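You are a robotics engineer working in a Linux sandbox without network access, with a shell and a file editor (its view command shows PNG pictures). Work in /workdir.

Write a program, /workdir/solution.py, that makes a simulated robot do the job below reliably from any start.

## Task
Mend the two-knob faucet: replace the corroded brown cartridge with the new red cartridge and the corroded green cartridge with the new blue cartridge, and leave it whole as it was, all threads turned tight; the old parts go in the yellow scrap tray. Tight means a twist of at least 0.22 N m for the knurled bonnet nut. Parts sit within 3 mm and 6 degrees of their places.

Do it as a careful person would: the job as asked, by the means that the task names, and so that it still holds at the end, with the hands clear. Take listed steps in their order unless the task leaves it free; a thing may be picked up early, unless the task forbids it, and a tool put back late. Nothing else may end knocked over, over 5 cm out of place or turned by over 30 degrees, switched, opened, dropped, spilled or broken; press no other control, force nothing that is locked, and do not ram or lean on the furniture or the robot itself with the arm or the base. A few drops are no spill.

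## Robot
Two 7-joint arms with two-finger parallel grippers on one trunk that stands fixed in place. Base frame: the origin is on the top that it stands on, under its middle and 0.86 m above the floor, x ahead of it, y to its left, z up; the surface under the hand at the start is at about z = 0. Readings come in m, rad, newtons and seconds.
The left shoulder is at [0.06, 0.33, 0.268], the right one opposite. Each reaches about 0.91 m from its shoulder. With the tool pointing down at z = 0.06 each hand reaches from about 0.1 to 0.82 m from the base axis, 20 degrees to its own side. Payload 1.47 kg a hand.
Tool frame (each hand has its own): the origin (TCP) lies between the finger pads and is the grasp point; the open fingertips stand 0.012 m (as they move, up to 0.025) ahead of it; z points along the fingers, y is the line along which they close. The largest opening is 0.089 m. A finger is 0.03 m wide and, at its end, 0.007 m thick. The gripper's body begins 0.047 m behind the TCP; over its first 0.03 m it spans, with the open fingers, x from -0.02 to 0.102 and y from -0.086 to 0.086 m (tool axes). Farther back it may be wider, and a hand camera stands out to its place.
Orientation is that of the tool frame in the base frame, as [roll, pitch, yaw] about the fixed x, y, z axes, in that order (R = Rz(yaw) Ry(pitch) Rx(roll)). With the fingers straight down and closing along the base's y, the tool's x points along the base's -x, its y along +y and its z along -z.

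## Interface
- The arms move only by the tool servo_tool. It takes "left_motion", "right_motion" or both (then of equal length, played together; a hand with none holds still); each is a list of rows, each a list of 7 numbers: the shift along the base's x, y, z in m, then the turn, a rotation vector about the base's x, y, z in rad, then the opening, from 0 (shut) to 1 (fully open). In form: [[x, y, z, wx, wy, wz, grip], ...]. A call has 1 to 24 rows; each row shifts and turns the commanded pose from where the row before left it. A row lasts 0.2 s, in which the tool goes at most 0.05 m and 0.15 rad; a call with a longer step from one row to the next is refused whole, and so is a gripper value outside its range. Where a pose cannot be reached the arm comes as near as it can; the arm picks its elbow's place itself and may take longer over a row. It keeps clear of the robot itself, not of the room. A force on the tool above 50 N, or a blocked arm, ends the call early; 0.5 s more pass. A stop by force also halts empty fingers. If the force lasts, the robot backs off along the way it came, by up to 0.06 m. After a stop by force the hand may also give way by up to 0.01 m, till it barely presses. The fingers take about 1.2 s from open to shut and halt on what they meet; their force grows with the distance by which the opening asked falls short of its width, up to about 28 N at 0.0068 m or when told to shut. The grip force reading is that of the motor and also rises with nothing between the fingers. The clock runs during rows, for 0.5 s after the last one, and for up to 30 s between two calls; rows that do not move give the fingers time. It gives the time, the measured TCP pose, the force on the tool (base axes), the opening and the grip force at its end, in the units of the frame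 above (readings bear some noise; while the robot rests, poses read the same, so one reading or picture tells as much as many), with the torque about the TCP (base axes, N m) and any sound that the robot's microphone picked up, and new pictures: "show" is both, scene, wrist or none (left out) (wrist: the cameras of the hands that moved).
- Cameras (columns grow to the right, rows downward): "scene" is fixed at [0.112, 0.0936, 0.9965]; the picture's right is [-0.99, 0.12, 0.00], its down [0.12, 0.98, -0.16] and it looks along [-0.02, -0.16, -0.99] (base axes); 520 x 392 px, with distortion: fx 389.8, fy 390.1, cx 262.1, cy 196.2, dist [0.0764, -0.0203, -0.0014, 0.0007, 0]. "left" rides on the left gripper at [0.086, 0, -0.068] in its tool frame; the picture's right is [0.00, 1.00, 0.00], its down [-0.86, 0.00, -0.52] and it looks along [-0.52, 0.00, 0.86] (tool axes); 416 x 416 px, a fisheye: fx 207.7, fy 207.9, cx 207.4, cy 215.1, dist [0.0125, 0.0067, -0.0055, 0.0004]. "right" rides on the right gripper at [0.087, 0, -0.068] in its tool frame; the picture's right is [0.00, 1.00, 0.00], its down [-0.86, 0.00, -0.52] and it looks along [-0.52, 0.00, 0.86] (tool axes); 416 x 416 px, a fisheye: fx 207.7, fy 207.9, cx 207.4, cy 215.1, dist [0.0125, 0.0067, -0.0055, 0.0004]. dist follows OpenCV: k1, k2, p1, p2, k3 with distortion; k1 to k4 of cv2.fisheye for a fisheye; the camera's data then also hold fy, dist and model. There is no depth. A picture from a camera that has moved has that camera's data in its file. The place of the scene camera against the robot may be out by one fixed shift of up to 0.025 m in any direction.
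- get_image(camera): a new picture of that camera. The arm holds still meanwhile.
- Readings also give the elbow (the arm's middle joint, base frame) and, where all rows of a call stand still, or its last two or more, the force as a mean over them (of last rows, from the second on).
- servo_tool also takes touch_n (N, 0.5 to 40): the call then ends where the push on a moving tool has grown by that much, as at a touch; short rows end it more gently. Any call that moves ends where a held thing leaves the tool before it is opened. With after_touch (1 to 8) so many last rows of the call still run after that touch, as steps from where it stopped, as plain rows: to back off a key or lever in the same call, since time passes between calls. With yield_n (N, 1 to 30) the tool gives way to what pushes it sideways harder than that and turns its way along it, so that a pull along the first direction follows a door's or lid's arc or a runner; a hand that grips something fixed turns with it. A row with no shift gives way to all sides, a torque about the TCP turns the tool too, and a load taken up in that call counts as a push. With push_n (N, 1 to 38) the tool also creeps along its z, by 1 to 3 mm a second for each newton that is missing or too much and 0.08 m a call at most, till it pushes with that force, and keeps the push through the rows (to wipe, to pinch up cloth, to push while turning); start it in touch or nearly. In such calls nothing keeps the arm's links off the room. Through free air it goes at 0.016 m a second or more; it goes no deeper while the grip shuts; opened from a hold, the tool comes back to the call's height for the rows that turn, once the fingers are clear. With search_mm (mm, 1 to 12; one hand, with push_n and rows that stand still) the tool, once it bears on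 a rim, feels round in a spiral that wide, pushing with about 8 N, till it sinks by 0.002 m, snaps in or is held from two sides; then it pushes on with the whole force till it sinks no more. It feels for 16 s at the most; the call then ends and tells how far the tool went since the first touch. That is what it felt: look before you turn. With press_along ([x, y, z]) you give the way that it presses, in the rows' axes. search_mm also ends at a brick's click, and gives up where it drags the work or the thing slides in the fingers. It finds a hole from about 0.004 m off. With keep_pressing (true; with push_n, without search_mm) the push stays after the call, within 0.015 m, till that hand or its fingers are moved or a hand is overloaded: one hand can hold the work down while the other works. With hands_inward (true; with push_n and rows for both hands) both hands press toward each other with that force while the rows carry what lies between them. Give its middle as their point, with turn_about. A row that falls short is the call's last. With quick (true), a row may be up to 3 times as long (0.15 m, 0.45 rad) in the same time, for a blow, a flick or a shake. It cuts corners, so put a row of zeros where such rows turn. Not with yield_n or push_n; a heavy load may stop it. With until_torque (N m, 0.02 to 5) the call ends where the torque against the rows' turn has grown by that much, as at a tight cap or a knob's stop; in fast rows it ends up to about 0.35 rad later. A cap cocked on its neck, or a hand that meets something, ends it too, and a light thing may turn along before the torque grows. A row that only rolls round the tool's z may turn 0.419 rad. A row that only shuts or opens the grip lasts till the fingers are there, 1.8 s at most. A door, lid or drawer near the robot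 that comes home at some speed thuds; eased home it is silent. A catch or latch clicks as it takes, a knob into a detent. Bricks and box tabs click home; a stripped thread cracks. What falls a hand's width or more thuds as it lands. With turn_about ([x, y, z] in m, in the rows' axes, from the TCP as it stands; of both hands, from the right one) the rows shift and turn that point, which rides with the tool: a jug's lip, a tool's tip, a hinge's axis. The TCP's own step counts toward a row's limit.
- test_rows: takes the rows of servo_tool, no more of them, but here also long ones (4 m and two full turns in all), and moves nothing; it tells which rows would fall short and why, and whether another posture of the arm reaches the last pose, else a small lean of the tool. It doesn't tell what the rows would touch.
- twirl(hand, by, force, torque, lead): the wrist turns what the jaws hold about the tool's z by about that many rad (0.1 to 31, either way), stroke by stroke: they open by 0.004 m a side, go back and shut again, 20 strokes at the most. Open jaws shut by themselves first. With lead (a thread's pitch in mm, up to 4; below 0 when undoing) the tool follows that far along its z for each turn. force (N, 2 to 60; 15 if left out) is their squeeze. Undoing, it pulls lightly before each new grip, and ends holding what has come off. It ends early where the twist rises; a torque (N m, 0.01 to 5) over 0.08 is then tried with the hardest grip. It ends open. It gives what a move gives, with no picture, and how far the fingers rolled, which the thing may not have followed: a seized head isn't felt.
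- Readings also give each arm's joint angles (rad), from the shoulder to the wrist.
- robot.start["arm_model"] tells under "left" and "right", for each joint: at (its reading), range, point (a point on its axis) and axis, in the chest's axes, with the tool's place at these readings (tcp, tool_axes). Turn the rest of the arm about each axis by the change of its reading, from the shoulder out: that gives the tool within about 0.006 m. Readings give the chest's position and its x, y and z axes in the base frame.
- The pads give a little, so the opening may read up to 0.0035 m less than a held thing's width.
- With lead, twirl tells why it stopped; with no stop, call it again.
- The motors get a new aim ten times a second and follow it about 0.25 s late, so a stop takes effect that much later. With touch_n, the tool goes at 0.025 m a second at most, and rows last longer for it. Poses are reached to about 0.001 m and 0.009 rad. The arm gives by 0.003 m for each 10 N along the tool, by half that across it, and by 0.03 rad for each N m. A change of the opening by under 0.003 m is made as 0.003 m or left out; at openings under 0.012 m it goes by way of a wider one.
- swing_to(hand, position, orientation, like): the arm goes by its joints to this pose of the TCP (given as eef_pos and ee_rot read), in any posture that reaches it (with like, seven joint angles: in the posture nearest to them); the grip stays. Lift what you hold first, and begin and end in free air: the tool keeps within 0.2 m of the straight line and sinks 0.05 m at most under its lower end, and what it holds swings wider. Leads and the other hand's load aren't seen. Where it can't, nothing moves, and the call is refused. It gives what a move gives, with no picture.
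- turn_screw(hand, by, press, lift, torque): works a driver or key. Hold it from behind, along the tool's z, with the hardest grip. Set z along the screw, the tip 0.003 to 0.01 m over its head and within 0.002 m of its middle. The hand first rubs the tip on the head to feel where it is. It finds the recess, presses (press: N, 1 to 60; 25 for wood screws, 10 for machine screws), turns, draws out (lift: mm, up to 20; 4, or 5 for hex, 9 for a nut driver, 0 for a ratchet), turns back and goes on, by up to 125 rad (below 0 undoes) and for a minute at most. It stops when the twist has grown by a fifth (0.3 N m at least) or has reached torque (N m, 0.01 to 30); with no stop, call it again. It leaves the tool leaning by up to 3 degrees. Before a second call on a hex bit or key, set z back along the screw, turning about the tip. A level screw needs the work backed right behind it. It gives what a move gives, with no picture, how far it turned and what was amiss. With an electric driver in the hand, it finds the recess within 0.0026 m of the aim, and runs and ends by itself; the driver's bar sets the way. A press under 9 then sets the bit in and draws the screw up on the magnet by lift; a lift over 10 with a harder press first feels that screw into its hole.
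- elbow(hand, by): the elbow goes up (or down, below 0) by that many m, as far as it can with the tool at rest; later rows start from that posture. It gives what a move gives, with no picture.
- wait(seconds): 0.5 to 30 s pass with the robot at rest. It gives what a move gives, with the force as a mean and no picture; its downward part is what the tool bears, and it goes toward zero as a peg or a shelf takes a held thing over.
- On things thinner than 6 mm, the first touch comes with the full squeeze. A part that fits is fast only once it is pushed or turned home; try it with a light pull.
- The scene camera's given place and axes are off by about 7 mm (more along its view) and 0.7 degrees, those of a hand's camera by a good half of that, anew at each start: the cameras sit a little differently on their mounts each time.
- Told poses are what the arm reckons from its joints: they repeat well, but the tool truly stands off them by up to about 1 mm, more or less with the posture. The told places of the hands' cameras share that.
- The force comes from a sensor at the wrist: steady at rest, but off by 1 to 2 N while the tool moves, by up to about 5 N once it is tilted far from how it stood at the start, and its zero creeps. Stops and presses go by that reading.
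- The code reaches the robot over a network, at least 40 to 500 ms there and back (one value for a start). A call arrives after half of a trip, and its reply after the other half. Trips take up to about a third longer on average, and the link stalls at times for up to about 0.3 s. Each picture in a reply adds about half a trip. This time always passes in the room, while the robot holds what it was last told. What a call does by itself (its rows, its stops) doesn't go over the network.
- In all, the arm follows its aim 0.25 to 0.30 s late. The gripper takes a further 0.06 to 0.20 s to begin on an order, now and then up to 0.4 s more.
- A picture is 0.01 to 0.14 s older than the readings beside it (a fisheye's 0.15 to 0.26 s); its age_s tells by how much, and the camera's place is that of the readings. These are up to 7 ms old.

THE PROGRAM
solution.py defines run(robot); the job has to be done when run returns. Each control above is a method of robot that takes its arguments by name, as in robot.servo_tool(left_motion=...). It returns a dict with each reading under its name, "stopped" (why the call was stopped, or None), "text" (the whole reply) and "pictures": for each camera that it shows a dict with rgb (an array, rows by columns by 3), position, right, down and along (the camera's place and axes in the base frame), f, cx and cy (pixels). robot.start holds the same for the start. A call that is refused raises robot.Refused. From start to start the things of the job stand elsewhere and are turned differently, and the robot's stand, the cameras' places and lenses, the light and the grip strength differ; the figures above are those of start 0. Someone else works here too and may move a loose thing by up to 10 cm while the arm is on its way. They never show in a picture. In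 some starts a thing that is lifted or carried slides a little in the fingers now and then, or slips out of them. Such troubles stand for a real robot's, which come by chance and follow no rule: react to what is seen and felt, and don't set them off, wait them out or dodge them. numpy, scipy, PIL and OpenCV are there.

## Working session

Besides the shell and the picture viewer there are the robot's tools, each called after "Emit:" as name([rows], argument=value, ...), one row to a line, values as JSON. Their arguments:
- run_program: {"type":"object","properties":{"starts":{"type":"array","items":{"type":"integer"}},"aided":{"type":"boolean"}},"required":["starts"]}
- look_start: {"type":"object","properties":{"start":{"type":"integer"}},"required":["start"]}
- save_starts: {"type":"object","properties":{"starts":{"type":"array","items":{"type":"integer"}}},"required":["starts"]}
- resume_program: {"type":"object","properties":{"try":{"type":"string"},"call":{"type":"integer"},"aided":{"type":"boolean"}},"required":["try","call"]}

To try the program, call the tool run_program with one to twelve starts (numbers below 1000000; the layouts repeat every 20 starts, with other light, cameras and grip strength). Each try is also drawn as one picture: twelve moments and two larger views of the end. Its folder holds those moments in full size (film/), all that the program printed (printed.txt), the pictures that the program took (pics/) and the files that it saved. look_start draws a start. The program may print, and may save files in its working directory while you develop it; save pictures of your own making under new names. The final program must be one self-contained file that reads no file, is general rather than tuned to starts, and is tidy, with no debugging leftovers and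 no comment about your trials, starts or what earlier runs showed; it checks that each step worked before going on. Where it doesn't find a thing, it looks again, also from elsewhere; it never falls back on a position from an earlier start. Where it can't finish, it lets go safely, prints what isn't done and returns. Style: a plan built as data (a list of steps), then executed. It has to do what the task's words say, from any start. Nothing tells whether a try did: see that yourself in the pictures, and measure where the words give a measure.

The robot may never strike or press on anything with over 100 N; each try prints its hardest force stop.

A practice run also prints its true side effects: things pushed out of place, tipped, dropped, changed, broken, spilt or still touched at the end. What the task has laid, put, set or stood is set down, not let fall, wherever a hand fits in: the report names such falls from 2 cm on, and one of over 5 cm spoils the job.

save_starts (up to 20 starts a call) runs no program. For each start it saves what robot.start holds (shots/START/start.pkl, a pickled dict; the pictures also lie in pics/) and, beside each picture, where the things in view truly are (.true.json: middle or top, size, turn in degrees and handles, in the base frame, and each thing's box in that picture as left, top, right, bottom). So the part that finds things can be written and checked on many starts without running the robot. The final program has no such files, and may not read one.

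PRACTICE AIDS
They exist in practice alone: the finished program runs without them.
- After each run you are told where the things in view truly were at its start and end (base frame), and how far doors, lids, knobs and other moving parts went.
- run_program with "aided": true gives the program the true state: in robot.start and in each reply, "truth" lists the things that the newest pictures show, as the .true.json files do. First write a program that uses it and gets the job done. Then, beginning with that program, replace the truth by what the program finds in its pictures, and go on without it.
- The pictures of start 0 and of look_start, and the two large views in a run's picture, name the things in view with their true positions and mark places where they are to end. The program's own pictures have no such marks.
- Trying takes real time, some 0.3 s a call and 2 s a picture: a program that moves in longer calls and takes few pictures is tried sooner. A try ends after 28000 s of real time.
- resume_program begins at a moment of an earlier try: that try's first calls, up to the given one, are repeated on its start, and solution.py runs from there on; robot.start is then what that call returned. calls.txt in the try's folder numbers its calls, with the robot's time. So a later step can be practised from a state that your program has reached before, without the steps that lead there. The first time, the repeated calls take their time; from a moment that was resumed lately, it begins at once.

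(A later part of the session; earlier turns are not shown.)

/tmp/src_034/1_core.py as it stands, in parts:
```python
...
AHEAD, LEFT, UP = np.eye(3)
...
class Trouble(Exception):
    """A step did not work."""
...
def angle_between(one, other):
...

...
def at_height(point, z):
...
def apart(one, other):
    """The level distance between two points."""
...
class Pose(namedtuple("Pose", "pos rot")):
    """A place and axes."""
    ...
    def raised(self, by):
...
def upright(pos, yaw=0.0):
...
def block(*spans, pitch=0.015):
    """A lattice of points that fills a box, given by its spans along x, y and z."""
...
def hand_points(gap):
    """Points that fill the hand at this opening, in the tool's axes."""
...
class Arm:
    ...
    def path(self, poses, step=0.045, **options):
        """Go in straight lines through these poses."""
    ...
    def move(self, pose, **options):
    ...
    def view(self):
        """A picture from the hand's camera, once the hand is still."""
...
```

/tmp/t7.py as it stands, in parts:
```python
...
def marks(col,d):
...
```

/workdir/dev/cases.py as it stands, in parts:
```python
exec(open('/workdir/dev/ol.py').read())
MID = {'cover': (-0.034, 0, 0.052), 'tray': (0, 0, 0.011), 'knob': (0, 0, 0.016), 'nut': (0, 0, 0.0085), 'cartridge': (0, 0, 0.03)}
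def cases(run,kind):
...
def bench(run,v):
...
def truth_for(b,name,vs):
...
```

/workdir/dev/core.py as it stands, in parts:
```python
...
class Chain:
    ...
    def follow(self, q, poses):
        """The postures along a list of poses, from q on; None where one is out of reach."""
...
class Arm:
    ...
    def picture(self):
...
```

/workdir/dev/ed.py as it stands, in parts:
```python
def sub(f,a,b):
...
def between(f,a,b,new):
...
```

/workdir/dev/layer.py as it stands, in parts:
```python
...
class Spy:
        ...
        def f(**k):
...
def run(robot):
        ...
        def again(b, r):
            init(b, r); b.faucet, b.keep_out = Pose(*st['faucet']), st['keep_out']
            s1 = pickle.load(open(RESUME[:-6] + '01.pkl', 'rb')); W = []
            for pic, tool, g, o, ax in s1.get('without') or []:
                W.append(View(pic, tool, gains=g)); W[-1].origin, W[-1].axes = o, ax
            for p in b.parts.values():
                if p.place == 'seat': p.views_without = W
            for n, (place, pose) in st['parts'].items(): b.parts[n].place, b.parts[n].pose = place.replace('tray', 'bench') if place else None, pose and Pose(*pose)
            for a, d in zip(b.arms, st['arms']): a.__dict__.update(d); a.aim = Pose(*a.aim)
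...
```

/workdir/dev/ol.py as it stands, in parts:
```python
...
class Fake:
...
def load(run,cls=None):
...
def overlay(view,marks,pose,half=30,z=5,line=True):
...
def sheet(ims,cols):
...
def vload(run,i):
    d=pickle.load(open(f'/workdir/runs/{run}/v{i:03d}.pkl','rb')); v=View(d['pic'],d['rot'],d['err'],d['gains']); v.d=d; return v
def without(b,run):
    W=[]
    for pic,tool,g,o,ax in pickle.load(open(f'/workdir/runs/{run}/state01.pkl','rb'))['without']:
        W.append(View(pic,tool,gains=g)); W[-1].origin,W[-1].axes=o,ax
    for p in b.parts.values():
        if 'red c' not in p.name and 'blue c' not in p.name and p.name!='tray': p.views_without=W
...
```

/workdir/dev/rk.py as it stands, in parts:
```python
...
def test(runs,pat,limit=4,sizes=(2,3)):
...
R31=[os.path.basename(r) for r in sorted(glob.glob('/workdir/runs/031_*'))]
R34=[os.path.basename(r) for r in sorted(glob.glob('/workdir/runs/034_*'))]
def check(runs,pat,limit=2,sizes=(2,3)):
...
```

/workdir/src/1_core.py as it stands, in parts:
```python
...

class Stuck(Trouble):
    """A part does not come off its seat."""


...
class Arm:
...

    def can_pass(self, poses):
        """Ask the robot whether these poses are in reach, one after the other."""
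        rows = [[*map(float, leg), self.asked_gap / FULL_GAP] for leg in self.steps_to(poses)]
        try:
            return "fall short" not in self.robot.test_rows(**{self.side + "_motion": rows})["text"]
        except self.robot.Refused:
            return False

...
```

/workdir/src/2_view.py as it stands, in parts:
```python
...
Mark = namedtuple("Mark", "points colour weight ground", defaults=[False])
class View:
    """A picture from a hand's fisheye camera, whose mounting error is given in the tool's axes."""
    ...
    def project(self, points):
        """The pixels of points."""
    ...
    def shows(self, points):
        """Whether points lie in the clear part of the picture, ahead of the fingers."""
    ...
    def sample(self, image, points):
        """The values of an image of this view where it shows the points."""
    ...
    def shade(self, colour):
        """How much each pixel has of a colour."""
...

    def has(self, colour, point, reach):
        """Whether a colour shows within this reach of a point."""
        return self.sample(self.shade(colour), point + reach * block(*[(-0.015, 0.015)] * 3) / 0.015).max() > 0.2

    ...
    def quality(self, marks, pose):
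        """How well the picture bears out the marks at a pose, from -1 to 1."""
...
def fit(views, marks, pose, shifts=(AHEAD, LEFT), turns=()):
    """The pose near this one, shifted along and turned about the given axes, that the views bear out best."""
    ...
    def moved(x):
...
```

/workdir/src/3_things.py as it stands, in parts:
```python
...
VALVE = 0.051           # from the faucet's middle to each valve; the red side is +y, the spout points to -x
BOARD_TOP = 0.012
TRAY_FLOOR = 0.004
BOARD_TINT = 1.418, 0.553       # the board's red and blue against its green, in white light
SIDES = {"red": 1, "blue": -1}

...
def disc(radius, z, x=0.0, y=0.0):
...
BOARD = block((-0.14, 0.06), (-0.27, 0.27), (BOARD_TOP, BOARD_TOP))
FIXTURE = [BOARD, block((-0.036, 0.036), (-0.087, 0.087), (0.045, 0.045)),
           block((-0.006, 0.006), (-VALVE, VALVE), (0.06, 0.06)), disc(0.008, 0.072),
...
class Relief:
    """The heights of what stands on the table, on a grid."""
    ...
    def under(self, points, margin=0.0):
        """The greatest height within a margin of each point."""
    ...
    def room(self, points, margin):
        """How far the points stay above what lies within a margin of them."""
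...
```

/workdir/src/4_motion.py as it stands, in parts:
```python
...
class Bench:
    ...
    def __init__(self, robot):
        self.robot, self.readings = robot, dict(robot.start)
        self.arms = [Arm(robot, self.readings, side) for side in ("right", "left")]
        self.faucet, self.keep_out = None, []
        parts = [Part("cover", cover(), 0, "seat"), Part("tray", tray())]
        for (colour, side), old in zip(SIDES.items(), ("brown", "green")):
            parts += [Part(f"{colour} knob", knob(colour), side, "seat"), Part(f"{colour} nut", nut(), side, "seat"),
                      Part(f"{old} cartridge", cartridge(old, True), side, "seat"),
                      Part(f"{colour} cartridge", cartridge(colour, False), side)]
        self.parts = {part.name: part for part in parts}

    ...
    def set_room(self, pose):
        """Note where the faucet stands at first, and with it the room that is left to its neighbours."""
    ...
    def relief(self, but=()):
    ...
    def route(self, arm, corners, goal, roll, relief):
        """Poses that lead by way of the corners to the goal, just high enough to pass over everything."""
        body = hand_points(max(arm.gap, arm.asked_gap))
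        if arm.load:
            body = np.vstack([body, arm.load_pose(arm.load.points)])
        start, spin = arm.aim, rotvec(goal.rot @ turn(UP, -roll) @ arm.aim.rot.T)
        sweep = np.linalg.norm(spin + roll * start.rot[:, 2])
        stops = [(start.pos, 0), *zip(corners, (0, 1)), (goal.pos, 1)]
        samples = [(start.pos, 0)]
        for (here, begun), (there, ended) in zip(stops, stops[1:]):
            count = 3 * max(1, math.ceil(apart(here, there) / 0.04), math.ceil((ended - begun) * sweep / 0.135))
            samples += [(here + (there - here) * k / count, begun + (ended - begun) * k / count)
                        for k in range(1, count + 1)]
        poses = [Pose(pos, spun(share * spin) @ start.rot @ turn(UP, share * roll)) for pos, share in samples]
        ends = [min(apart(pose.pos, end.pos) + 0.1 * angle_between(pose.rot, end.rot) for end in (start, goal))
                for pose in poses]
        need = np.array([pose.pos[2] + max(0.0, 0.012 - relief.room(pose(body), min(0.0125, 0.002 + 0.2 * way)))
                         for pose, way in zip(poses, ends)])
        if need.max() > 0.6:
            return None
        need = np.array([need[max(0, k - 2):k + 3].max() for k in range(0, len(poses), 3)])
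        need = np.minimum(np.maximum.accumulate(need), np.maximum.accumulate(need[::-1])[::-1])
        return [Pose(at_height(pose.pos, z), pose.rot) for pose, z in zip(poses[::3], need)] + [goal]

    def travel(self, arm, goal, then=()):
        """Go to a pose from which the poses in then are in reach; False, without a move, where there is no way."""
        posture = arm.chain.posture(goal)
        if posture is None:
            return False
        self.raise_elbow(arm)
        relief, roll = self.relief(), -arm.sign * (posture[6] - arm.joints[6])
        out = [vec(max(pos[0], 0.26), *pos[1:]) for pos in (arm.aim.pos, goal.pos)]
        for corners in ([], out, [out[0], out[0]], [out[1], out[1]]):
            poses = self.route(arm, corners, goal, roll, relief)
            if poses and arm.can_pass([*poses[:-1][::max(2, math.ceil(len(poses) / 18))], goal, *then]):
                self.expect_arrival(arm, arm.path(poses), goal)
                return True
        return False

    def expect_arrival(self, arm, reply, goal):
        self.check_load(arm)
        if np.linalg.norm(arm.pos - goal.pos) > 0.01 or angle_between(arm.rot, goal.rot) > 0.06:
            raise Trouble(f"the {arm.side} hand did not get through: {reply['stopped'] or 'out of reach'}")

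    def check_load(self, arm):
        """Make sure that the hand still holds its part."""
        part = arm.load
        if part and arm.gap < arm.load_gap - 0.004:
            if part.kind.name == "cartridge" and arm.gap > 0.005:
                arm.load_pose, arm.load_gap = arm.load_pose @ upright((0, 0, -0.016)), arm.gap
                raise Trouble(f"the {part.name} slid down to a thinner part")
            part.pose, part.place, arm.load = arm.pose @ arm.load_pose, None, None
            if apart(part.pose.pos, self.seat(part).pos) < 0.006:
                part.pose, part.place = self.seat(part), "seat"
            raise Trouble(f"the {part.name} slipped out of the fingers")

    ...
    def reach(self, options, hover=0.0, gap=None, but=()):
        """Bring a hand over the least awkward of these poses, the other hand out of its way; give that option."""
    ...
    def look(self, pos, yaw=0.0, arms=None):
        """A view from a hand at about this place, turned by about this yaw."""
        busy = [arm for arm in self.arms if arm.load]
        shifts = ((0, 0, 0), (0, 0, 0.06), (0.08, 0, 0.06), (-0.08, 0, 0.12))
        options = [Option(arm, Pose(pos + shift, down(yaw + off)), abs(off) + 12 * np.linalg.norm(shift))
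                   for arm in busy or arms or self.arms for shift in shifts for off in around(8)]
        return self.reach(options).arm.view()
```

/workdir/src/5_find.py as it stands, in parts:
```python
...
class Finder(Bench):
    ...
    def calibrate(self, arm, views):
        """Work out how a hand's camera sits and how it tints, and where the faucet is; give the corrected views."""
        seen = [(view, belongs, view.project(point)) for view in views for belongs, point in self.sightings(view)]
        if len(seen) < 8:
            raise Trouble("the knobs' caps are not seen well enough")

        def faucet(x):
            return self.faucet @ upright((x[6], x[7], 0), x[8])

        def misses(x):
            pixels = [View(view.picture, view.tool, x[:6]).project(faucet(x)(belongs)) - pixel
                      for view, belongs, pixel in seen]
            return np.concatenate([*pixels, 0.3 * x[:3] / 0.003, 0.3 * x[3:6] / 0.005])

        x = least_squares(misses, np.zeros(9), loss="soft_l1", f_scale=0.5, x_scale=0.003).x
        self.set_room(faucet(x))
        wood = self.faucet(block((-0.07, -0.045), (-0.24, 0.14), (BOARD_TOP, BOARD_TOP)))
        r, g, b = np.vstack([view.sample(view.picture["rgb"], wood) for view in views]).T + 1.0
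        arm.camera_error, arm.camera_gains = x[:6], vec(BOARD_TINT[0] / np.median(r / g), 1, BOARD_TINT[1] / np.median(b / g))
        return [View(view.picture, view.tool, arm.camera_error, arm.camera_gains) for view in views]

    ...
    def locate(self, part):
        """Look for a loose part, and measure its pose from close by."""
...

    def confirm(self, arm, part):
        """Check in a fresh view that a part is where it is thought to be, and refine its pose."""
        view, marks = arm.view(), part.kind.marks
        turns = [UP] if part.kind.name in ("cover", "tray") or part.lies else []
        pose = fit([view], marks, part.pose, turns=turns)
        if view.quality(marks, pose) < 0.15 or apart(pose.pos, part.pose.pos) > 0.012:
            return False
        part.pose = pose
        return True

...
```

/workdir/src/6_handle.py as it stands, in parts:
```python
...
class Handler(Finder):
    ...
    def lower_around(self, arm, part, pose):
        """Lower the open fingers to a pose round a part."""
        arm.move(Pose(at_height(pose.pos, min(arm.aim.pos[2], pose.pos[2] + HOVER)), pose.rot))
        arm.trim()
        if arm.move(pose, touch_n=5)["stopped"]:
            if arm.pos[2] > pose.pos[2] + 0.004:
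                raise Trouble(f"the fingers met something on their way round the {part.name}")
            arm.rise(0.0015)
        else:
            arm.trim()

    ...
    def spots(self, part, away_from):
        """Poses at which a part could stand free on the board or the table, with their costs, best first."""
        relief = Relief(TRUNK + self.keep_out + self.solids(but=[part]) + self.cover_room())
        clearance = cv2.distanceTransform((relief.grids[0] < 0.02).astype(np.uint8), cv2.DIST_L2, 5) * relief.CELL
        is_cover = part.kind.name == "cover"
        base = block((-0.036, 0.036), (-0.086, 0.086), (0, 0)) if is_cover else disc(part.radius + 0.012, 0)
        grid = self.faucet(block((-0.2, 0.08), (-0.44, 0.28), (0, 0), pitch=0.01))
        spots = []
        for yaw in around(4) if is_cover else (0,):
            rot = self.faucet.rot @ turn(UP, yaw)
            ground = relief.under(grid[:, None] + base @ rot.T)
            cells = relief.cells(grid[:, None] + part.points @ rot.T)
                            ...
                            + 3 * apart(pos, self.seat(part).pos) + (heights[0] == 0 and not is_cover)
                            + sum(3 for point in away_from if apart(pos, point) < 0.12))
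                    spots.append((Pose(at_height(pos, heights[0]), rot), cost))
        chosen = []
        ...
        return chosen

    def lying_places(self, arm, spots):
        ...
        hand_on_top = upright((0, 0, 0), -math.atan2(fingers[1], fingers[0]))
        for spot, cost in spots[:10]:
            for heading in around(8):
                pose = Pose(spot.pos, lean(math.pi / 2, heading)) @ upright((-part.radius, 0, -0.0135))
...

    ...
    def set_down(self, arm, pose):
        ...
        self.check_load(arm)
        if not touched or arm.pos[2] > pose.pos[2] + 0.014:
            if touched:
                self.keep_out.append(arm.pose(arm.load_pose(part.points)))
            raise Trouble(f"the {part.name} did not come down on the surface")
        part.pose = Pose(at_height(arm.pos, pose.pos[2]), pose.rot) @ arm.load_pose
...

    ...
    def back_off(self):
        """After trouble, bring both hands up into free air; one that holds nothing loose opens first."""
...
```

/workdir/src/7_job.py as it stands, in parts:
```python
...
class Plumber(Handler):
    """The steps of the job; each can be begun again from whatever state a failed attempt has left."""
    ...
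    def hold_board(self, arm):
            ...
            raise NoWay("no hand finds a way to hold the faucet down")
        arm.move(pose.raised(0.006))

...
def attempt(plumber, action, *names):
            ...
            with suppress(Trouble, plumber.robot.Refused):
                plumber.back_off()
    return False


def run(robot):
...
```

```bash
cd /workdir && cat > /tmp/d.py <<'E'
exec(open('/workdir/dev/rk.py').read())
ims=[]
xs=np.arange(-0.16,-0.04,0.001); ys=np.arange(0.17,-0.17,-0.001)
G=np.stack(np.meshgrid(xs,ys),-1); G=np.concatenate([G,np.full(G.shape[:2]+(1,),0.0125)],-1)
for run in R31:
    n=max(int(f[-7:-4]) for f in glob.glob(f'runs/{run}/v*.pkl')); acc=[]
    for i in range(30,n,2):
        v=vload(run,i)
        if v.d['parts']['cover'][0]=='seat' or v.origin[2]<0.2: continue
        P=Pose(*v.d['faucet'])(G); im=v.sample(v.picture['rgb'],P).astype(float); im[~v.shows(P)]=np.nan; acc.append(im)
    if acc:
        im=np.nan_to_num(np.nanmedian(acc,0)).astype(np.uint8)[:,:,::-1].copy(); cv2.putText(im,run[-2:],(2,12),0,0.4,(255,255,0)); ims.append(im)
        m=(np.ptp(im.astype(float),axis=2)/(im.max(2)+10.)<0.25)&(im.max(2)>70); m=cv2.morphologyEx(m.astype(np.uint8),cv2.MORPH_CLOSE,np.ones((9,9)))
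        k,l,st,_=cv2.connectedComponentsWithStats(m); s=st[1+st[1:,4].argmax()]; print(run,xs[s[0]],xs[s[0]+s[2]-1],ys[s[1]],ys[s[1]+s[3]-1])
sheet(ims,len(ims))
E
python3 /tmp/d.py 2>&1 | grep -v Warn
```

```text
031_start42 -0.16 -0.07699999999999993 0.145 -0.10600000000000023
031_start43 -0.16 -0.07599999999999993 0.145 -0.12800000000000025
031_start44 -0.16 -0.07599999999999993 0.17 -0.10500000000000023
031_start45 -0.13799999999999998 -0.07699999999999993 0.146 0.0409999999999999
031_start46 -0.16 -0.07599999999999993 0.17 -0.11400000000000024
031_start47 -0.13799999999999998 -0.07699999999999993 0.146 -0.10400000000000023
031_start48 -0.16 -0.07599999999999993 0.17 -0.10600000000000023
031_start50 -0.16 -0.07499999999999993 0.145 -0.10500000000000023
031_start51 -0.13699999999999998 -0.07599999999999993 0.148 -0.10600000000000023
031_start53 -0.13899999999999998 -0.07799999999999993 0.148 -0.10600000000000023
031_start54 -0.16 -0.07699999999999993 0.17 0.050999999999999907
031_start56 -0.16 -0.07699999999999993 0.17 -0.10500000000000023
```

View /workdir/dev/m.png

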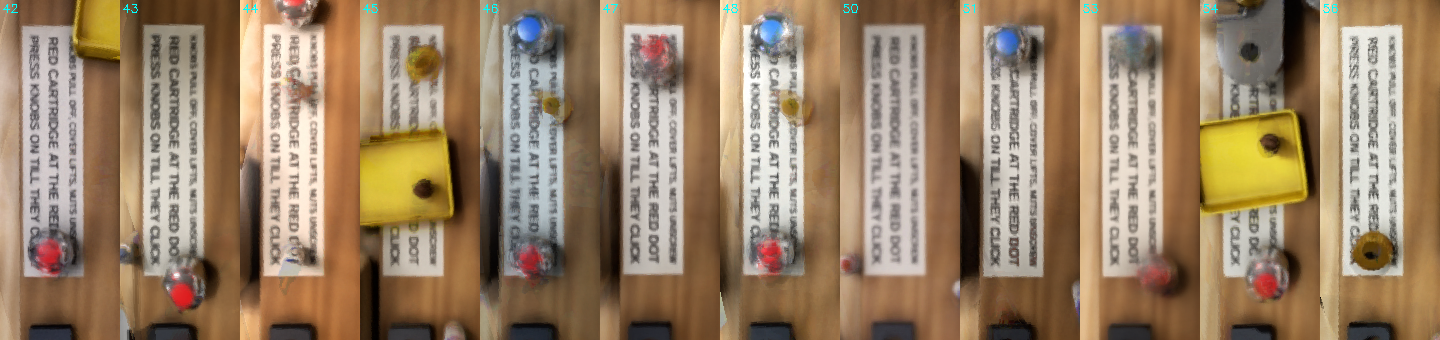

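```bash
cd /workdir && cat > /tmp/e7.py <<'E'
exec(open('/workdir/dev/ed.py').read())
sub('1_core.py','''class Stuck(Trouble):''','''class Bump(Trouble):
    """A hand or its load has met something where nothing was known to be."""


class Stuck(Trouble):''')
sub('2_view.py','''    def has(self, colour, point, reach):''','''    def blank(self, colour, points):
        """Let a colour count for nothing within the outline of these points."""
        cv2.fillConvexPoly(self.shade(colour), cv2.convexHull(np.round(self.project(points)).astype(np.int32)), 0)

    def has(self, colour, point, reach):''')
sub('3_things.py','''TRAY_FLOOR = 0.004
''','''TRAY_FLOOR = 0.004
TALLEST = 0.13          # no loose part reaches this high
''')
sub('3_things.py','''FIXTURE = [BOARD,''','''LABEL = block((-0.139, -0.074), (-0.108, 0.148), (BOARD_TOP, BOARD_TOP))
FIXTURE = [BOARD,''')
sub('4_motion.py','''        self.faucet, self.keep_out = None, []''','''        self.faucet, self.keep_out, self.bumps = None, [], []''')
sub('1_core.py','''    def can_pass(self, poses):''','''    def body(self):
        """Points that fill the hand and its load, in the tool's axes."""
        hand = hand_points(max(self.gap, self.asked_gap))
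        return np.vstack([hand, self.load_pose(self.load.points)]) if self.load else hand

    def can_pass(self, poses):''')
sub('4_motion.py','''        """Poses that lead by way of the corners to the goal, just high enough to pass over everything."""
        body = hand_points(max(arm.gap, arm.asked_gap))
        if arm.load:
            body = np.vstack([body, arm.load_pose(arm.load.points)])
        start,''','''        """Poses that lead by way of the corners to the goal, over everything; a load stays as low as it can."""
        body, floor = arm.body(), 0.0 if arm.load else TALLEST
        start,''')
sub('4_motion.py','''        need = np.array([pose.pos[2] + max(0.0, 0.012 - relief.room(pose(body), min(0.0125, 0.002 + 0.2 * way)))
                         for pose, way in zip(poses, ends)])
''','''        need = np.array([pose.pos[2] + max(0.0, 0.012 - relief.room(pose(body), min(0.0125, 0.002 + 0.2 * way)),
                                           floor - pose(body)[:, 2].min()) for pose, way in zip(poses, ends)])
''')
sub('4_motion.py','''                self.expect_arrival(arm, arm.path(poses), goal)
''','''                self.follow(arm, poses)
''')
between('4_motion.py','''    def expect_arrival(''','''    def check_load(''','''    def follow(self, arm, poses):
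        """Go through these poses; come down among the things by feel, as one of them may have been moved."""
        body = arm.body()
        split = next((k for k, (last, pose) in enumerate(zip([arm.aim, *poses], poses))
                      if pose.pos[2] < last.pos[2] - 0.001 and pose(body)[:, 2].min() < TALLEST - 0.001), len(poses))
        for stretch, options in ((poses[:split], {}), (poses[split:], {"touch_n": 8})):
            if stretch:
                stopped = arm.path(stretch, **options)["stopped"]
                self.check_load(arm)
                if stopped:
                    raise self.bump(arm, f"the {arm.side} hand was stopped on its way")
                if np.linalg.norm(arm.pos - stretch[-1].pos) > 0.01 or angle_between(arm.rot, stretch[-1].rot) > 0.06:
                    raise Trouble(f"the {arm.side} hand did not get through")

    def bump(self, arm, text):
        """Note where a hand has met something; give the trouble to raise."""
        self.bumps.append(arm.pos)
        return Bump(text)

''')
sub('4_motion.py','''        return self.reach(options).arm.view()
''','''        return self.unlabelled(self.reach(options).arm.view())

    def unlabelled(self, view):
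        """The view, with the board's paper label not taken for chrome."""
        if self.faucet:
            view.blank("chrome", self.faucet(LABEL))
        return view
''')
sub('5_find.py','''        return [View(view.picture, view.tool, arm.camera_error, arm.camera_gains) for view in views]''','''        return [self.unlabelled(View(view.picture, view.tool, arm.camera_error, arm.camera_gains)) for view in views]''')
sub('5_find.py','''        view, marks = arm.view(), part.kind.marks''','''        view, marks = self.unlabelled(arm.view()), part.kind.marks''')
sub('5_find.py','''    def confirm(self, arm, part):''','''    def look_round(self):
        """After a bump, measure anew the loose parts that may have got there."""
        for part in self.parts.values():
            if part.place == "bench" and apart(part.pose.pos, self.bumps[-1]) < 0.2:
                with suppress(Trouble):
                    self.locate(part)

    def confirm(self, arm, part):''')
sub('6_handle.py','''                raise Trouble(f"the fingers met something on their way round the {part.name}")''','''                raise self.bump(arm, f"the fingers met something on their way round the {part.name}")''')
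sub('6_handle.py','''                            + sum(3 for point in away_from if apart(pos, point) < 0.12))''','''                            + sum(3 for point in away_from if apart(pos, point) < 0.12)
                            + sum(3 for point in self.bumps if apart(pos, point) < 0.06))''')
sub('6_handle.py','''        if not touched or arm.pos[2] > pose.pos[2] + 0.014:
            if touched:
                self.keep_out.append(arm.pose(arm.load_pose(part.points)))
            raise Trouble(f"the {part.name} did not come down on the surface")''','''        if not touched or arm.pos[2] > pose.pos[2] + 0.014:
            raise self.bump(arm, f"the {part.name} did not come down on the surface")''')
sub('6_handle.py','''        for spot, cost in spots[:10]:
''','''        label = Relief([self.faucet(LABEL)])
        for spot, cost in sorted(spots, key=lambda spot: spot[1] + 3 * bool(label.under(spot[0].pos, 0.02)))[:10]:
''')
sub('7_job.py','''        arm.move(pose.raised(0.006))''','''        arm.move(pose.raised(0.006), touch_n=5)''')
sub('7_job.py','''                plumber.back_off()
''','''                plumber.back_off()
                if isinstance(trouble, Bump):
                    plumber.look_round()
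''')
E
python3 /tmp/e7.py && python3 - <<'E'
s=open('/workdir/dev/ol.py').read()
s=s.replace("v.d=d; return v","v.d=d\n    if d['faucet']: v.blank('chrome',Pose(*d['faucet'])(LABEL))\n    return v")
s=s.replace("W[-1].origin,W[-1].axes=o,ax\n","W[-1].origin,W[-1].axes=o,ax; W[-1].blank('chrome',Pose(*pickle.load(open(f'/workdir/runs/{run}/state01.pkl','rb'))['faucet'])(LABEL))\n")
open('/workdir/dev/ol.py','w').write(s)
s=open('/workdir/dev/layer.py').read()
s=s.replace("W[-1].origin, W[-1].axes = o, ax\n","W[-1].origin, W[-1].axes = o, ax; b.unlabelled(W[-1])\n")
open('/workdir/dev/layer.py','w').write(s)
E
cp runs/034_start63/state01.pkl runs/035_start63/; cp runs/034_start63/state01.pkl runs/036_start63/
cat > /tmp/c.py <<'E'
exec(open('/workdir/dev/rk.py').read())
test(['035_start63','036_start63'],'knob',limit=5,sizes=(2,3,7,8))
check(R34,'knob',sizes=(2,3,7,8))
qs=[]
for run in R31:
    for name,ids in cases(run,'confirm'):
        if 'knob' in name:
            v=vload(run,ids[0]); b=bench(run,v); p=b.parts[name]; t=truth_for(b,name,[v])
            if t and t['tilt']==0:
                pose=fit([v],p.kind.marks,upright(np.array(t['centre'])-0.016*UP)); qs.append((round(v.quality(p.kind.marks,pose),2),round(1000*apart(pose.pos,t['centre']),1)))
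print(sorted(qs))
E
python3 /tmp/c.py
```

```text
63 red knob 1 true tilt 180 | 0.40 tilt 180 err [1 0 0] | 0.01 tilt 90 err [ 151 -121   68] | -0.01 tilt 90 err [ 19 170  -8] 7s
63 red knob 4 true tilt 180 | 0.51 tilt 180 err [-1  0  0] | -0.00 tilt 0 err [  73 -104   33] | -0.02 tilt 0 err [ 102 -125   33] 11s
63 red knob 12 true tilt 180 | 0.37 tilt 180 err [-1 -1  0] | 0.03 tilt 90 err [-255  124   -7] | 0.03 tilt 90 err [ 28 173  -7] 5s
63 red knob 20 true tilt 180 | 0.40 tilt 180 err [1 1 0] | -0.02 tilt 90 err [ 149 -152    5] | -0.05 tilt 90 err [ 30 222  -8] 4s
63 red knob 23 true tilt 180 | 0.47 tilt 180 err [ 0 -1  0] | -0.00 tilt 0 err [  66 -102   33] | -0.03 tilt 90 err [ -46 -244   -7] 8s
63 red knob 1 true tilt 180 | 0.39 tilt 180 err [1 1 0] | 0.00 tilt 90 err [ 147 -111   38] | -0.03 tilt 90 err [ 205 -142   -7] 5s
63 red knob 4 true tilt 180 | 0.49 tilt 180 err [0 0 0] | 0.05 tilt 90 err [ -1 -57  68] | -0.08 tilt 90 err [ 22 179  -7] 8s
63 red knob 12 true tilt 180 | 0.35 tilt 180 err [-1  0  0] | 0.02 tilt 90 err [ 30 174  -7] | -0.03 tilt 67 err [ 46 290  -3] 4s
63 red knob 20 true tilt 180 | 0.34 tilt 180 err [-1  1  0] | -0.01 tilt 0 err [  83 -112    0] | -0.06 tilt 90 err [ -45 -242   -7] 4s
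63 red knob 23 true tilt 180 | 0.48 tilt 180 err [0 1 0] | 0.01 tilt 90 err [ 52 298  -7] | 0.00 tilt 90 err [ 43 295  -7] 7s
63 red knob 62 true tilt 180 | 0.28 tilt 180 err [1 1 0] | 0.02 tilt 180 err [95  0  0] | 0.01 tilt 90 err [ 62 151  68] 4s
63 red knob 65 true tilt 180 | 0.53 tilt 180 err [0 1 0] | -0.04 tilt 90 err [153 133  -8] | -0.12 tilt 180 err [206 209 -12] 3s
63 red knob 69 true tilt 180 | 0.53 tilt 180 err [0 1 0] | 0.30 tilt 90 err [ 41 -81   5] | -0.04 tilt 0 err [165 120 -12] 3s
63 red knob 74 true tilt 87 | 0.02 tilt 90 err [93 75 64] | -0.02 tilt 90 err [194  79 -12] 2s
63 red knob 77 true tilt 87 | 0.42 tilt 90 err [-2 -1  1] | 0.06 tilt 90 err [11 97 64] | -0.04 tilt 180 err [214  59 -16] 7s
63 red knob 85 true tilt 87 | 0.17 tilt 90 err [ 4 -1  1] | 0.01 tilt 74 err [-150   33   -8] | -0.03 tilt 90 err [193  74 -12] 6s
63 red knob 88 true tilt 87 | 0.09 tilt 90 err [-3  0  0] | -0.01 tilt 0 err [ 75 104  29] | -0.05 tilt 90 err [230 109 -11] 5s
63 red knob 96 true tilt 87 | 0.11 tilt 90 err [ 2 -1  1] | 0.00 tilt 0 err [93 23 29] | -0.01 tilt 0 err [ 72 110  29] 6s
50 red knob 54 true tilt 87 | 0.20 tilt 90 err [-1  2  1] | 0.04 tilt 70 err [-118   75   17] | 0.00 tilt 0 err [-79 245  41] 10s
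50 red knob 62 true tilt 87 | 0.20 tilt 90 err [ 1 -1  1] | 0.02 tilt 180 err [-93 253   8] | -0.00 tilt 0 err [ 36 205  -4] 5s
10 cases
[(0.32, 5.1), (0.4, 4.0), (0.41, 2.1), (0.42, 2.5), (0.44, 1.8), (0.44, 2.0), (0.44, 2.7), (0.44, 2.7), (0.44, 2.9), (0.45, 2.2), (0.45, 2.7), (0.46, 1.4), (0.46, 2.2), (0.46, 2.6), (0.46, 3.1), (0.46, 3.4), (0.46, 4.5), (0.46, 4.6), (0.47, 1.5), (0.47, 2.6), (0.47, 2.7), (0.47, 3.1), (0.47, 3.2), (0.47, 3.9), (0.48, 0.8), (0.48, 1.2), (0.48, 1.3), (0.48, 1.4), (0.48, 1.4), (0.48, 6.2), (0.49, 1.0), (0.49, 1.1), (0.49, 1.6), (0.49, 1.6), (0.49, 2.8), (0.49, 3.3), (0.5, 2.0), (0.5, 2.1), (0.5, 3.2), (0.51, 1.4), (0.51, 2.2), (0.52, 0.7), (0.53, 0.8), (0.53, 1.5), (0.54, 3.2), (0.55, 0.7), (0.55, 3.9), (0.56, 0.8), (0.56, 1.6), (0.56, 1.7), (0.57, 0.9), (0.57, 2.0), (0.58, 0.8), (0.58, 1.1), (0.58, 1.9), (0.59, 1.1), (0.6, 0.6), (0.6, 1.2), (0.6, 2.1), (0.61, 0.7), (0.61, 1.5), (0.61, 1.7), (0.61, 2.7), (0.62, 1.2), (0.63, 1.2), (0.63, 1.7), (0.63, 2.0), (0.64, 0.1)]
```

```bash
cd /workdir && grep -n -A6 "^def knob\|^def cartridge\|^def nut" /tmp/src_031/3_things.py | grep -i mark; cat > /tmp/c.py <<'E'
exec(open('/workdir/dev/rk.py').read())
import collections
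R=collections.defaultdict(list); rng=np.random.default_rng(0)
for run in R31:
    for name,ids in cases(run,'confirm'):
        v=vload(run,ids[0]); b=bench(run,v); p=b.parts[name]; t=truth_for(b,name,[v])
        if t and t['tilt']==0 and p.kind.name in ('knob','nut','cartridge') and apart(t['centre'],p.pose.pos)<0.012:
            start=upright(np.array(t['centre'])-MID[p.kind.name][2]*UP+np.r_[rng.normal(0,0.001,2),0])
            var={'all':p.kind.marks}
            if p.kind.name=='knob':
                c=name.split()[0]; var['cap']=p.kind.marks[:1]; var['cap+b']=[p.kind.marks[0],Mark(disc(0.014,0.032),c,-0.5)]
            for k,m in var.items():
                pose=fit([v],m,start); R[(name.split()[0] if p.kind.name=='cartridge' else '',p.kind.name,k)].append((v.quality(m,pose),1000*apart(pose.pos,t['centre'])))
for k,a in R.items():
    a=np.array(a); print(k,len(a),'q',np.round(np.sort(a[:,0])[:4],2),'err med %.1f'%np.median(a[:,1]),np.round(np.sort(a[:,1])[-5:],1))
E
python3 /tmp/c.py
```

```text
22-    marks = [Mark(disc(0.009, 0.032), colour, 1), Mark(body, colour, -0.5)]
23-    return Kind("knob", [body], marks, 0.09, vec(0, 0, 0.028), 0.0405, 0.056)
29-        marks = [Mark(np.vstack([collar, drum(0.0103, 0.012, 0.027)]), colour, 1), Mark(body, "dark", 0.3),
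30-                 Mark(stem, "dark", 0.5), Mark(drum(0.018, -0.005, 0.05), "dark", -0.5)]
32-        marks = [Mark(collar, colour, 1), Mark(body, "white", 0.15), Mark(stem, "stem", 0.4),
39-    marks = [Mark(body, "brass", 1), Mark(disc(0.008, 0.0162), "brass", 0), Mark(drum(0.024, 0, 0.0162), "brass", -1)]
40-    return Kind("nut", [body], marks, 0.0655, vec(0, 0, 0.027), 0.0365, 0.052)
('', 'knob', 'all') 66 q [0.4  0.41 0.42 0.44] err med 1.8 [3.9 4.  4.5 4.6 6.1]
('', 'knob', 'cap') 66 q [0.81 0.88 0.94 0.96] err med 1.5 [2.8 3.  3.1 3.5 4.8]
('', 'knob', 'cap+b') 66 q [0.68 0.69 0.7  0.71] err med 1.5 [2.8 3.  3.2 3.5 4.8]
('', 'nut', 'all') 40 q [0.22 0.26 0.3  0.34] err med 1.4 [2.5 2.6 3.7 3.7 4.1]
('brown', 'cartridge', 'all') 10 q [0.26 0.27 0.29 0.31] err med 2.7 [2.8 3.  3.1 3.3 3.6]
('red', 'cartridge', 'all') 15 q [-0.    0.25  0.32  0.36] err med 1.8 [ 2.5  3.   3.   3.1 28.8]
('green', 'cartridge', 'all') 12 q [0.18 0.21 0.26 0.28] err med 1.3 [1.4 1.8 2.  2.  3.9]
('blue', 'cartridge', 'all') 12 q [0.28 0.5  0.54 0.55] err med 1.8 [1.9 1.9 2.  2.  3.5]
```

```bash
cd /workdir && cat > /tmp/c.py <<'E'
exec(open('/workdir/dev/rk.py').read())
ims=[]
for run in R31:
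    row=[]
    for name,ids in cases(run,'confirm'):
        v=vload(run,ids[0]); b=bench(run,v); p=b.parts[name]; t=truth_for(b,name,[v])
        if t and t['tilt']==0 and p.kind.name=='knob' and apart(t['centre'],p.pose.pos)<0.012:
            start=upright(at_height(t['centre'],p.pose.pos[2]))
            e=[(v.tool.T@(fit([v],m,start).pos-start.pos)*1000)[:2] for m in (p.kind.marks[:1],p.kind.marks)]
            row.append('%s%s %.1f,%.1f/%.1f,%.1f'%(name[0],v.d['side'][0],*e[0],*e[1]))
            if np.linalg.norm(e[0])>2.7: ims.append(overlay(v,p.kind.marks[:2],start,half=45,z=3))
    print(run[-2:],' | '.join(row))
sheet(ims,5)
E
python3 /tmp/c.py
```

```text
42 br 1.2,0.6/0.6,-0.9 | br 1.2,0.7/1.0,0.4 | rl 3.1,0.5/3.1,-0.2 | rl -2.5,3.7/-2.5,3.7 | rl -0.9,1.9/-1.3,0.9 | bl -1.8,2.0/-2.2,1.6
43 br -0.4,-0.7/-1.4,-1.6 | br -0.8,-0.5/-1.2,-0.8 | rl -1.0,1.4/-6.1,1.0 | rl -0.1,-1.4/-1.9,-3.3 | rl 0.4,-0.6/-2.0,-2.5 | rl 1.8,0.4/0.2,0.9 | bl 1.8,0.3/0.6,-0.1
44 br -0.9,-0.7/-1.5,-1.5 | br -0.9,-1.2/-1.1,-1.3 | rl 0.6,-0.1/-1.2,1.6 | rl 0.5,-0.6/0.4,-0.7 | rr -0.6,0.4/-0.7,0.4 | br 0.7,-1.0/0.6,-1.0
45 br 0.3,0.7/-0.8,-1.2 | br -0.0,1.2/-0.6,0.5 | rl 2.6,0.7/1.6,2.1 | rl 1.2,0.8/0.8,1.7 | bl -1.2,1.5/-1.1,1.3
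46 br -0.4,1.4/-2.7,-0.5 | br -0.4,0.2/-0.7,-0.3 | rl 0.8,1.7/-3.1,2.4 | rl -1.5,-1.4/-1.8,-2.2 | rl -0.9,-1.5/-1.6,-2.8 | br 1.0,-0.1/0.7,0.9
47 br -1.6,0.0/-2.7,-1.0 | br -0.7,0.8/-0.9,0.8 | rl -1.4,1.2/-3.2,3.3 | rl 0.4,2.5/0.4,2.5
48 br 0.1,0.3/-0.4,-0.8 | br -1.3,0.9/-1.5,-0.4 | rl 1.0,-0.4/0.9,-1.1 | rl 1.3,0.6/1.3,0.6 | rl 0.9,1.6/0.9,1.1 | br -0.5,-0.2/-0.8,1.3
50 br 0.4,-0.2/-2.1,-1.7 | br 0.2,0.1/0.1,-0.6 | rl -0.1,0.5/-0.7,2.1 | rl -1.2,-2.7/-1.7,-2.1
51 br 0.9,-0.2/-0.4,-1.3 | br 0.4,-0.1/-2.1,0.3 | rl 0.4,0.4/-3.9,0.7 | rl 0.5,-0.3/0.3,-1.1 | rr -1.9,0.2/-2.0,-0.3 | br 0.3,-1.7/-0.8,-3.2
53 br -0.5,0.4/-1.6,-0.8 | br -3.0,1.9/-3.1,1.4 | rl 0.4,-0.9/-2.9,1.1 | rl -0.8,-0.4/-0.6,-0.3
54 br -0.9,-0.8/-2.0,-1.8 | br 0.2,-0.6/-2.0,0.5 | rl 0.9,-1.2/-2.5,0.4 | rl 1.9,0.8/0.8,-0.8 | rl 1.5,0.5/0.1,-1.3 | br -0.0,0.2/-0.1,0.1
56 br 2.7,-0.4/1.5,-1.2 | br 1.6,-0.1/1.2,-0.4 | rl 2.4,-0.1/1.7,-1.5 | rl 2.3,-0.2/0.9,-1.3 | rr 2.0,0.4/1.6,-0.7 | bl -1.3,1.5/-1.7,1.2
```

View /workdir/dev/m.png

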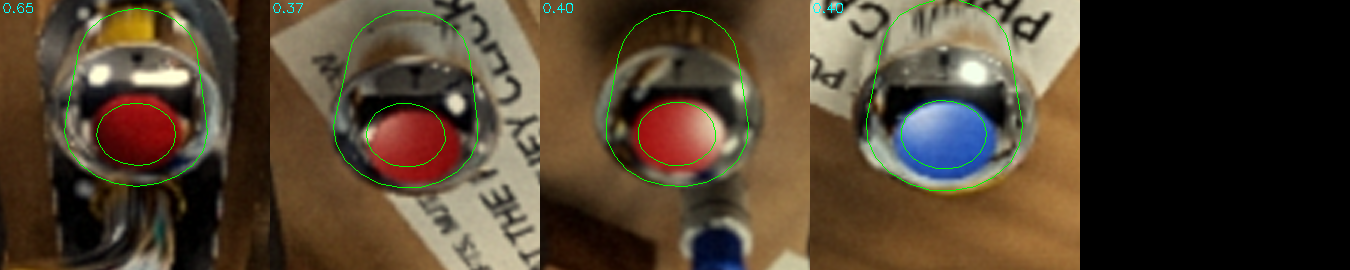

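```bash
cd /workdir && cat > /tmp/c.py <<'E'
exec(open('/workdir/dev/rk.py').read())
C=[]; rng=np.random.default_rng(0)
for run in R31:
    for name,ids in cases(run,'confirm'):
        v=vload(run,ids[0]); b=bench(run,v); p=b.parts[name]; t=truth_for(b,name,[v])
        if t and t['tilt']==0 and p.kind.name=='knob' and apart(t['centre'],p.pose.pos)<0.012:
            C.append((v,name.split()[0],upright(at_height(t['centre'],p.pose.pos[2])),p.kind.marks))
def ev(tag,f):
    e=[]
    for v,c,start,marks in C:
        m=f(c,marks); pose=fit([v],m,upright(start.pos+np.r_[rng.normal(0,0.001,2),0])); e.append([*(v.tool.T@(pose.pos-start.pos)*1000)[:2],v.quality(m,pose)])
    e=np.array(e); print(tag,'mean',e.mean(0).round(2),'sd',e.std(0).round(2),'max',np.abs(e).max(0).round(1),'minq %.2f'%e[:,2].min())
for r in (0.009,0.01,0.0105,0.011,0.0115,0.012):
    ev('cap %.4f'%r,lambda c,m:[Mark(disc(r,0.032),c,1)])
    ev('all %.4f'%r,lambda c,m:[Mark(disc(r,0.032),c,1),*m[1:]])
    ev('al2 %.4f'%r,lambda c,m:[Mark(disc(r,0.032),c,1.5),*m[1:]])
E
python3 /tmp/c.py
```

```text
cap 0.0090 mean [0.17 0.22 0.98] sd [1.29 1.07 0.03] max [3.1 3.8 1. ] minq 0.81
all 0.0090 mean [-0.81 -0.05  0.51] sd [1.61 1.48 0.06] max [6.  3.8 0.6] minq 0.40
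al2 0.0090 mean [-0.5  -0.02  0.61] sd [1.44 1.41 0.05] max [3.3 3.7 0.7] minq 0.51
cap 0.0100 mean [-0.87  0.22  0.98] sd [1.2  0.95 0.04] max [3.6 3.  1. ] minq 0.69
all 0.0100 mean [-1.25  0.13  0.58] sd [1.32 1.02 0.06] max [4.7 2.9 0.7] minq 0.44
al2 0.0100 mean [-1.09  0.13  0.66] sd [1.21 1.03 0.05] max [3.6 2.9 0.8] minq 0.49
cap 0.0105 mean [-1.33  0.23  0.97] sd [1.17 0.91 0.05] max [3.5 2.6 1. ] minq 0.63
all 0.0105 mean [-1.5   0.19  0.6 ] sd [1.19 0.91 0.06] max [3.9 2.6 0.7] minq 0.43
al2 0.0105 mean [-1.43  0.19  0.68] sd [1.16 0.91 0.06] max [3.4 2.6 0.8] minq 0.47
cap 0.0110 mean [-1.61  0.26  0.94] sd [1.16 0.88 0.06] max [3.9 2.2 1. ] minq 0.57
all 0.0110 mean [-1.66  0.23  0.61] sd [1.17 0.88 0.06] max [3.8 2.2 0.7] minq 0.41
al2 0.0110 mean [-1.65  0.24  0.69] sd [1.17 0.88 0.06] max [3.9 2.2 0.8] minq 0.45
cap 0.0115 mean [-1.66  0.28  0.87] sd [1.16 0.87 0.07] max [4. 2. 1.] minq 0.50
all 0.0115 mean [-1.67  0.23  0.59] sd [1.16 0.88 0.06] max [4.  2.  0.7] minq 0.38
al2 0.0115 mean [-1.66  0.24  0.66] sd [1.16 0.87 0.06] max [4.  2.  0.8] minq 0.41
cap 0.0120 mean [-1.46  0.25  0.78] sd [1.16 0.93 0.07] max [3.9 2.1 0.9] minq 0.44
all 0.0120 mean [-1.48  0.13  0.56] sd [1.15 0.97 0.06] max [3.8 2.1 0.7] minq 0.35
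al2 0.0120 mean [-1.48  0.19  0.61] sd [1.16 0.95 0.06] max [3.8 2.1 0.7] minq 0.37
```

```bash
cd /workdir && cat > /tmp/c.py <<'E'
exec(open('/workdir/dev/rk.py').read())
import collections
def recal(run,r,z):
    st=pickle.load(open(f'/workdir/runs/{run}/state01.pkl','rb')); b=Plumber(Fake(int(run.split('start')[-1]))); b.set_room(Pose(*st['faucet']))
    b.landmarks=lambda:[[Mark(disc(r,z,0,side*VALVE),c,1)] for c,side in SIDES.items()]
    W=[View(p,t) for p,t,*_ in st['without']]; key=W[0].picture['cx']; out={}
    for arm in b.arms[::-1]:
        b.calibrate(arm,[v for v in W if (v.picture['cx']==key)==(arm.side=='left')]); out[arm.side]=arm.camera_error; out[arm.side+'f']=b.faucet.pos
    return out
C=[]; rng=np.random.default_rng(0)
for run in R31:
    for name,ids in cases(run,'confirm'):
        v=vload(run,ids[0]); b=bench(run,v); p=b.parts[name]; t=truth_for(b,name,[v])
        if t and t['tilt']==0 and p.kind.name in ('knob','nut','cartridge') and apart(t['centre'],p.pose.pos)<0.012:
            C.append((run,v,p,upright(at_height(t['centre'],p.pose.pos[2]))))
for r,z in ((0.009,0.122),(0.011,0.122),(0.011,0.123),(0.011,0.124)):
    cal={run:recal(run,r,z) for run in R31}; E=collections.defaultdict(list)
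    for run,v,p,start in C:
        w=View(v.picture,v.tool,cal[run][v.d['side']],v.gains); w.blank('chrome',Pose(*v.d['faucet'])(LABEL)); m=list(p.kind.marks)
        if p.kind.name=='knob': m[0]=Mark(disc(0.011,z-0.09),m[0].colour,1)
        pose=fit([w],m,upright(start.pos+np.r_[rng.normal(0,0.001,2),0])); e=(w.tool.T@(pose.pos-start.pos)*1000)[:2]
        if np.abs(e).max()<10: E[p.name if p.kind.name=='cartridge' else p.kind.name].append(e)
    print(r,z,'cam mean',np.round(1000*np.mean([c[s] for c in cal.values() for s in ('left','right')],0),1),'l-r',np.round(1000*np.std([c['leftf']-c['rightf'] for c in cal.values()],0),1))
    for k,e in E.items(): e=np.array(e); print('   ',k,len(e),'mean',e.mean(0).round(1),'sd',e.std(0).round(1),'max',np.abs(e).max(0).round(1))
E
time python3 /tmp/c.py
```

```text
Traceback (most recent call last):
  File "/tmp/c.py", line 17, in <module>
    cal={run:recal(run,r,z) for run in R31}; E=collections.defaultdict(list)
             ~~~~~^^^^^^^^^
  File "/tmp/c.py", line 8, in recal
    b.calibrate(arm,[v for v in W if (v.picture['cx']==key)==(arm.side=='left')]); out[arm.side]=arm.camera_error; out[arm.side+'f']=b.faucet.pos
    ~~~~~~~~~~~^^^^^^^^^^^^^^^^^^^^^^^^^^^^^^^^^^^^^^^^^^^^^^^^^^^^^^^^^^^^^^^^^^
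  File "/workdir/src/5_find.py", line 81, in calibrate
    raise Trouble("the knobs' caps are not seen well enough")
Trouble: the knobs' caps are not seen well enough

real	0m9.195s
user	0m8.383s
sys	0m0.853s
```

```bash
cd /workdir && sed -i "s/key=W\[0\].picture\['cx'\]/G=[tuple(x[2]) for x in st['without']]/; s/\[v for v in W if (v.picture\['cx'\]==key)==(arm.side=='left')\]/[v for v,g in zip(W,G) if (g==G[0])==(arm.side=='left')]/" /tmp/c.py && time python3 /tmp/c.py
```

```text
0.009 0.122 cam mean [-1.7  1.3 -3.2  2.1  2.7 -1.2] l-r [1.2 1.5 0. ]
    knob 66 mean [-1.7  0.2] sd [1.2 0.9] max [3.9 2.2]
    nut 40 mean [-1.3  0.3] sd [1.2 1. ] max [4.2 2.4]
    brown cartridge 10 mean [-1.   1.5] sd [1.3 1.4] max [3.3 3.1]
    red cartridge 14 mean [-0.9  0.7] sd [0.9 0.8] max [3.1 2.1]
    green cartridge 12 mean [-1.   0.3] sd [1.3 0.7] max [4.  1.5]
    blue cartridge 12 mean [-0.7  0.4] sd [0.8 1.1] max [1.9 2.1]
0.011 0.122 cam mean [-0.6  0.6 -1.6 -0.6 -0.5 -1.1] l-r [1.1 1.5 0. ]
    knob 66 mean [ 0.1 -0.1] sd [1.1 0.9] max [2.9 2.1]
    nut 40 mean [0.2 0. ] sd [1.1 1. ] max [2.8 2. ]
    brown cartridge 10 mean [0.3 1.3] sd [1.2 1.5] max [2.2 2.9]
    red cartridge 14 mean [0.4 0.4] sd [1.  0.8] max [1.8 1.7]
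    green cartridge 12 mean [0.4 0. ] sd [1.1 0.7] max [2.2 1.2]
    blue cartridge 12 mean [0.8 0.1] sd [0.9 1. ] max [2.1 1.8]
0.011 0.123 cam mean [-0.6  0.6 -2.6 -0.7 -0.5 -1.1] l-r [1.1 1.5 0. ]
    knob 66 mean [ 0.1 -0.1] sd [1.1 0.9] max [2.9 2.1]
    nut 40 mean [-0.4 -0. ] sd [1.1 1. ] max [3.2 2.1]
    brown cartridge 10 mean [-0.2  1.2] sd [1.2 1.4] max [2.4 2.7]
    red cartridge 14 mean [-0.2  0.4] sd [0.9 0.8] max [2.1 1.8]
    green cartridge 12 mean [-0.2  0. ] sd [1.1 0.7] max [2.6 1.2]
    blue cartridge 12 mean [0.2 0.1] sd [0.8 1. ] max [1.4 1.8]
0.011 0.124 cam mean [-0.6  0.6 -3.6 -0.6 -0.5 -1.1] l-r [1.1 1.5 0. ]
    knob 66 mean [ 0.  -0.2] sd [1.1 0.9] max [3. 2.]
    nut 40 mean [-1.  -0.1] sd [1.1 1. ] max [3.8 2.3]
    brown cartridge 10 mean [-0.6  1.2] sd [1.2 1.3] max [2.8 2.6]
    red cartridge 14 mean [-0.8  0.4] sd [0.8 0.8] max [2.6 1.8]
    green cartridge 12 mean [-0.7  0. ] sd [1.2 0.7] max [3.3 1.2]
    blue cartridge 12 mean [-0.3  0.1] sd [0.8 1. ] max [1.4 1.7]
real	1m41.318s
user	1m38.322s
sys	0m1.859s
```

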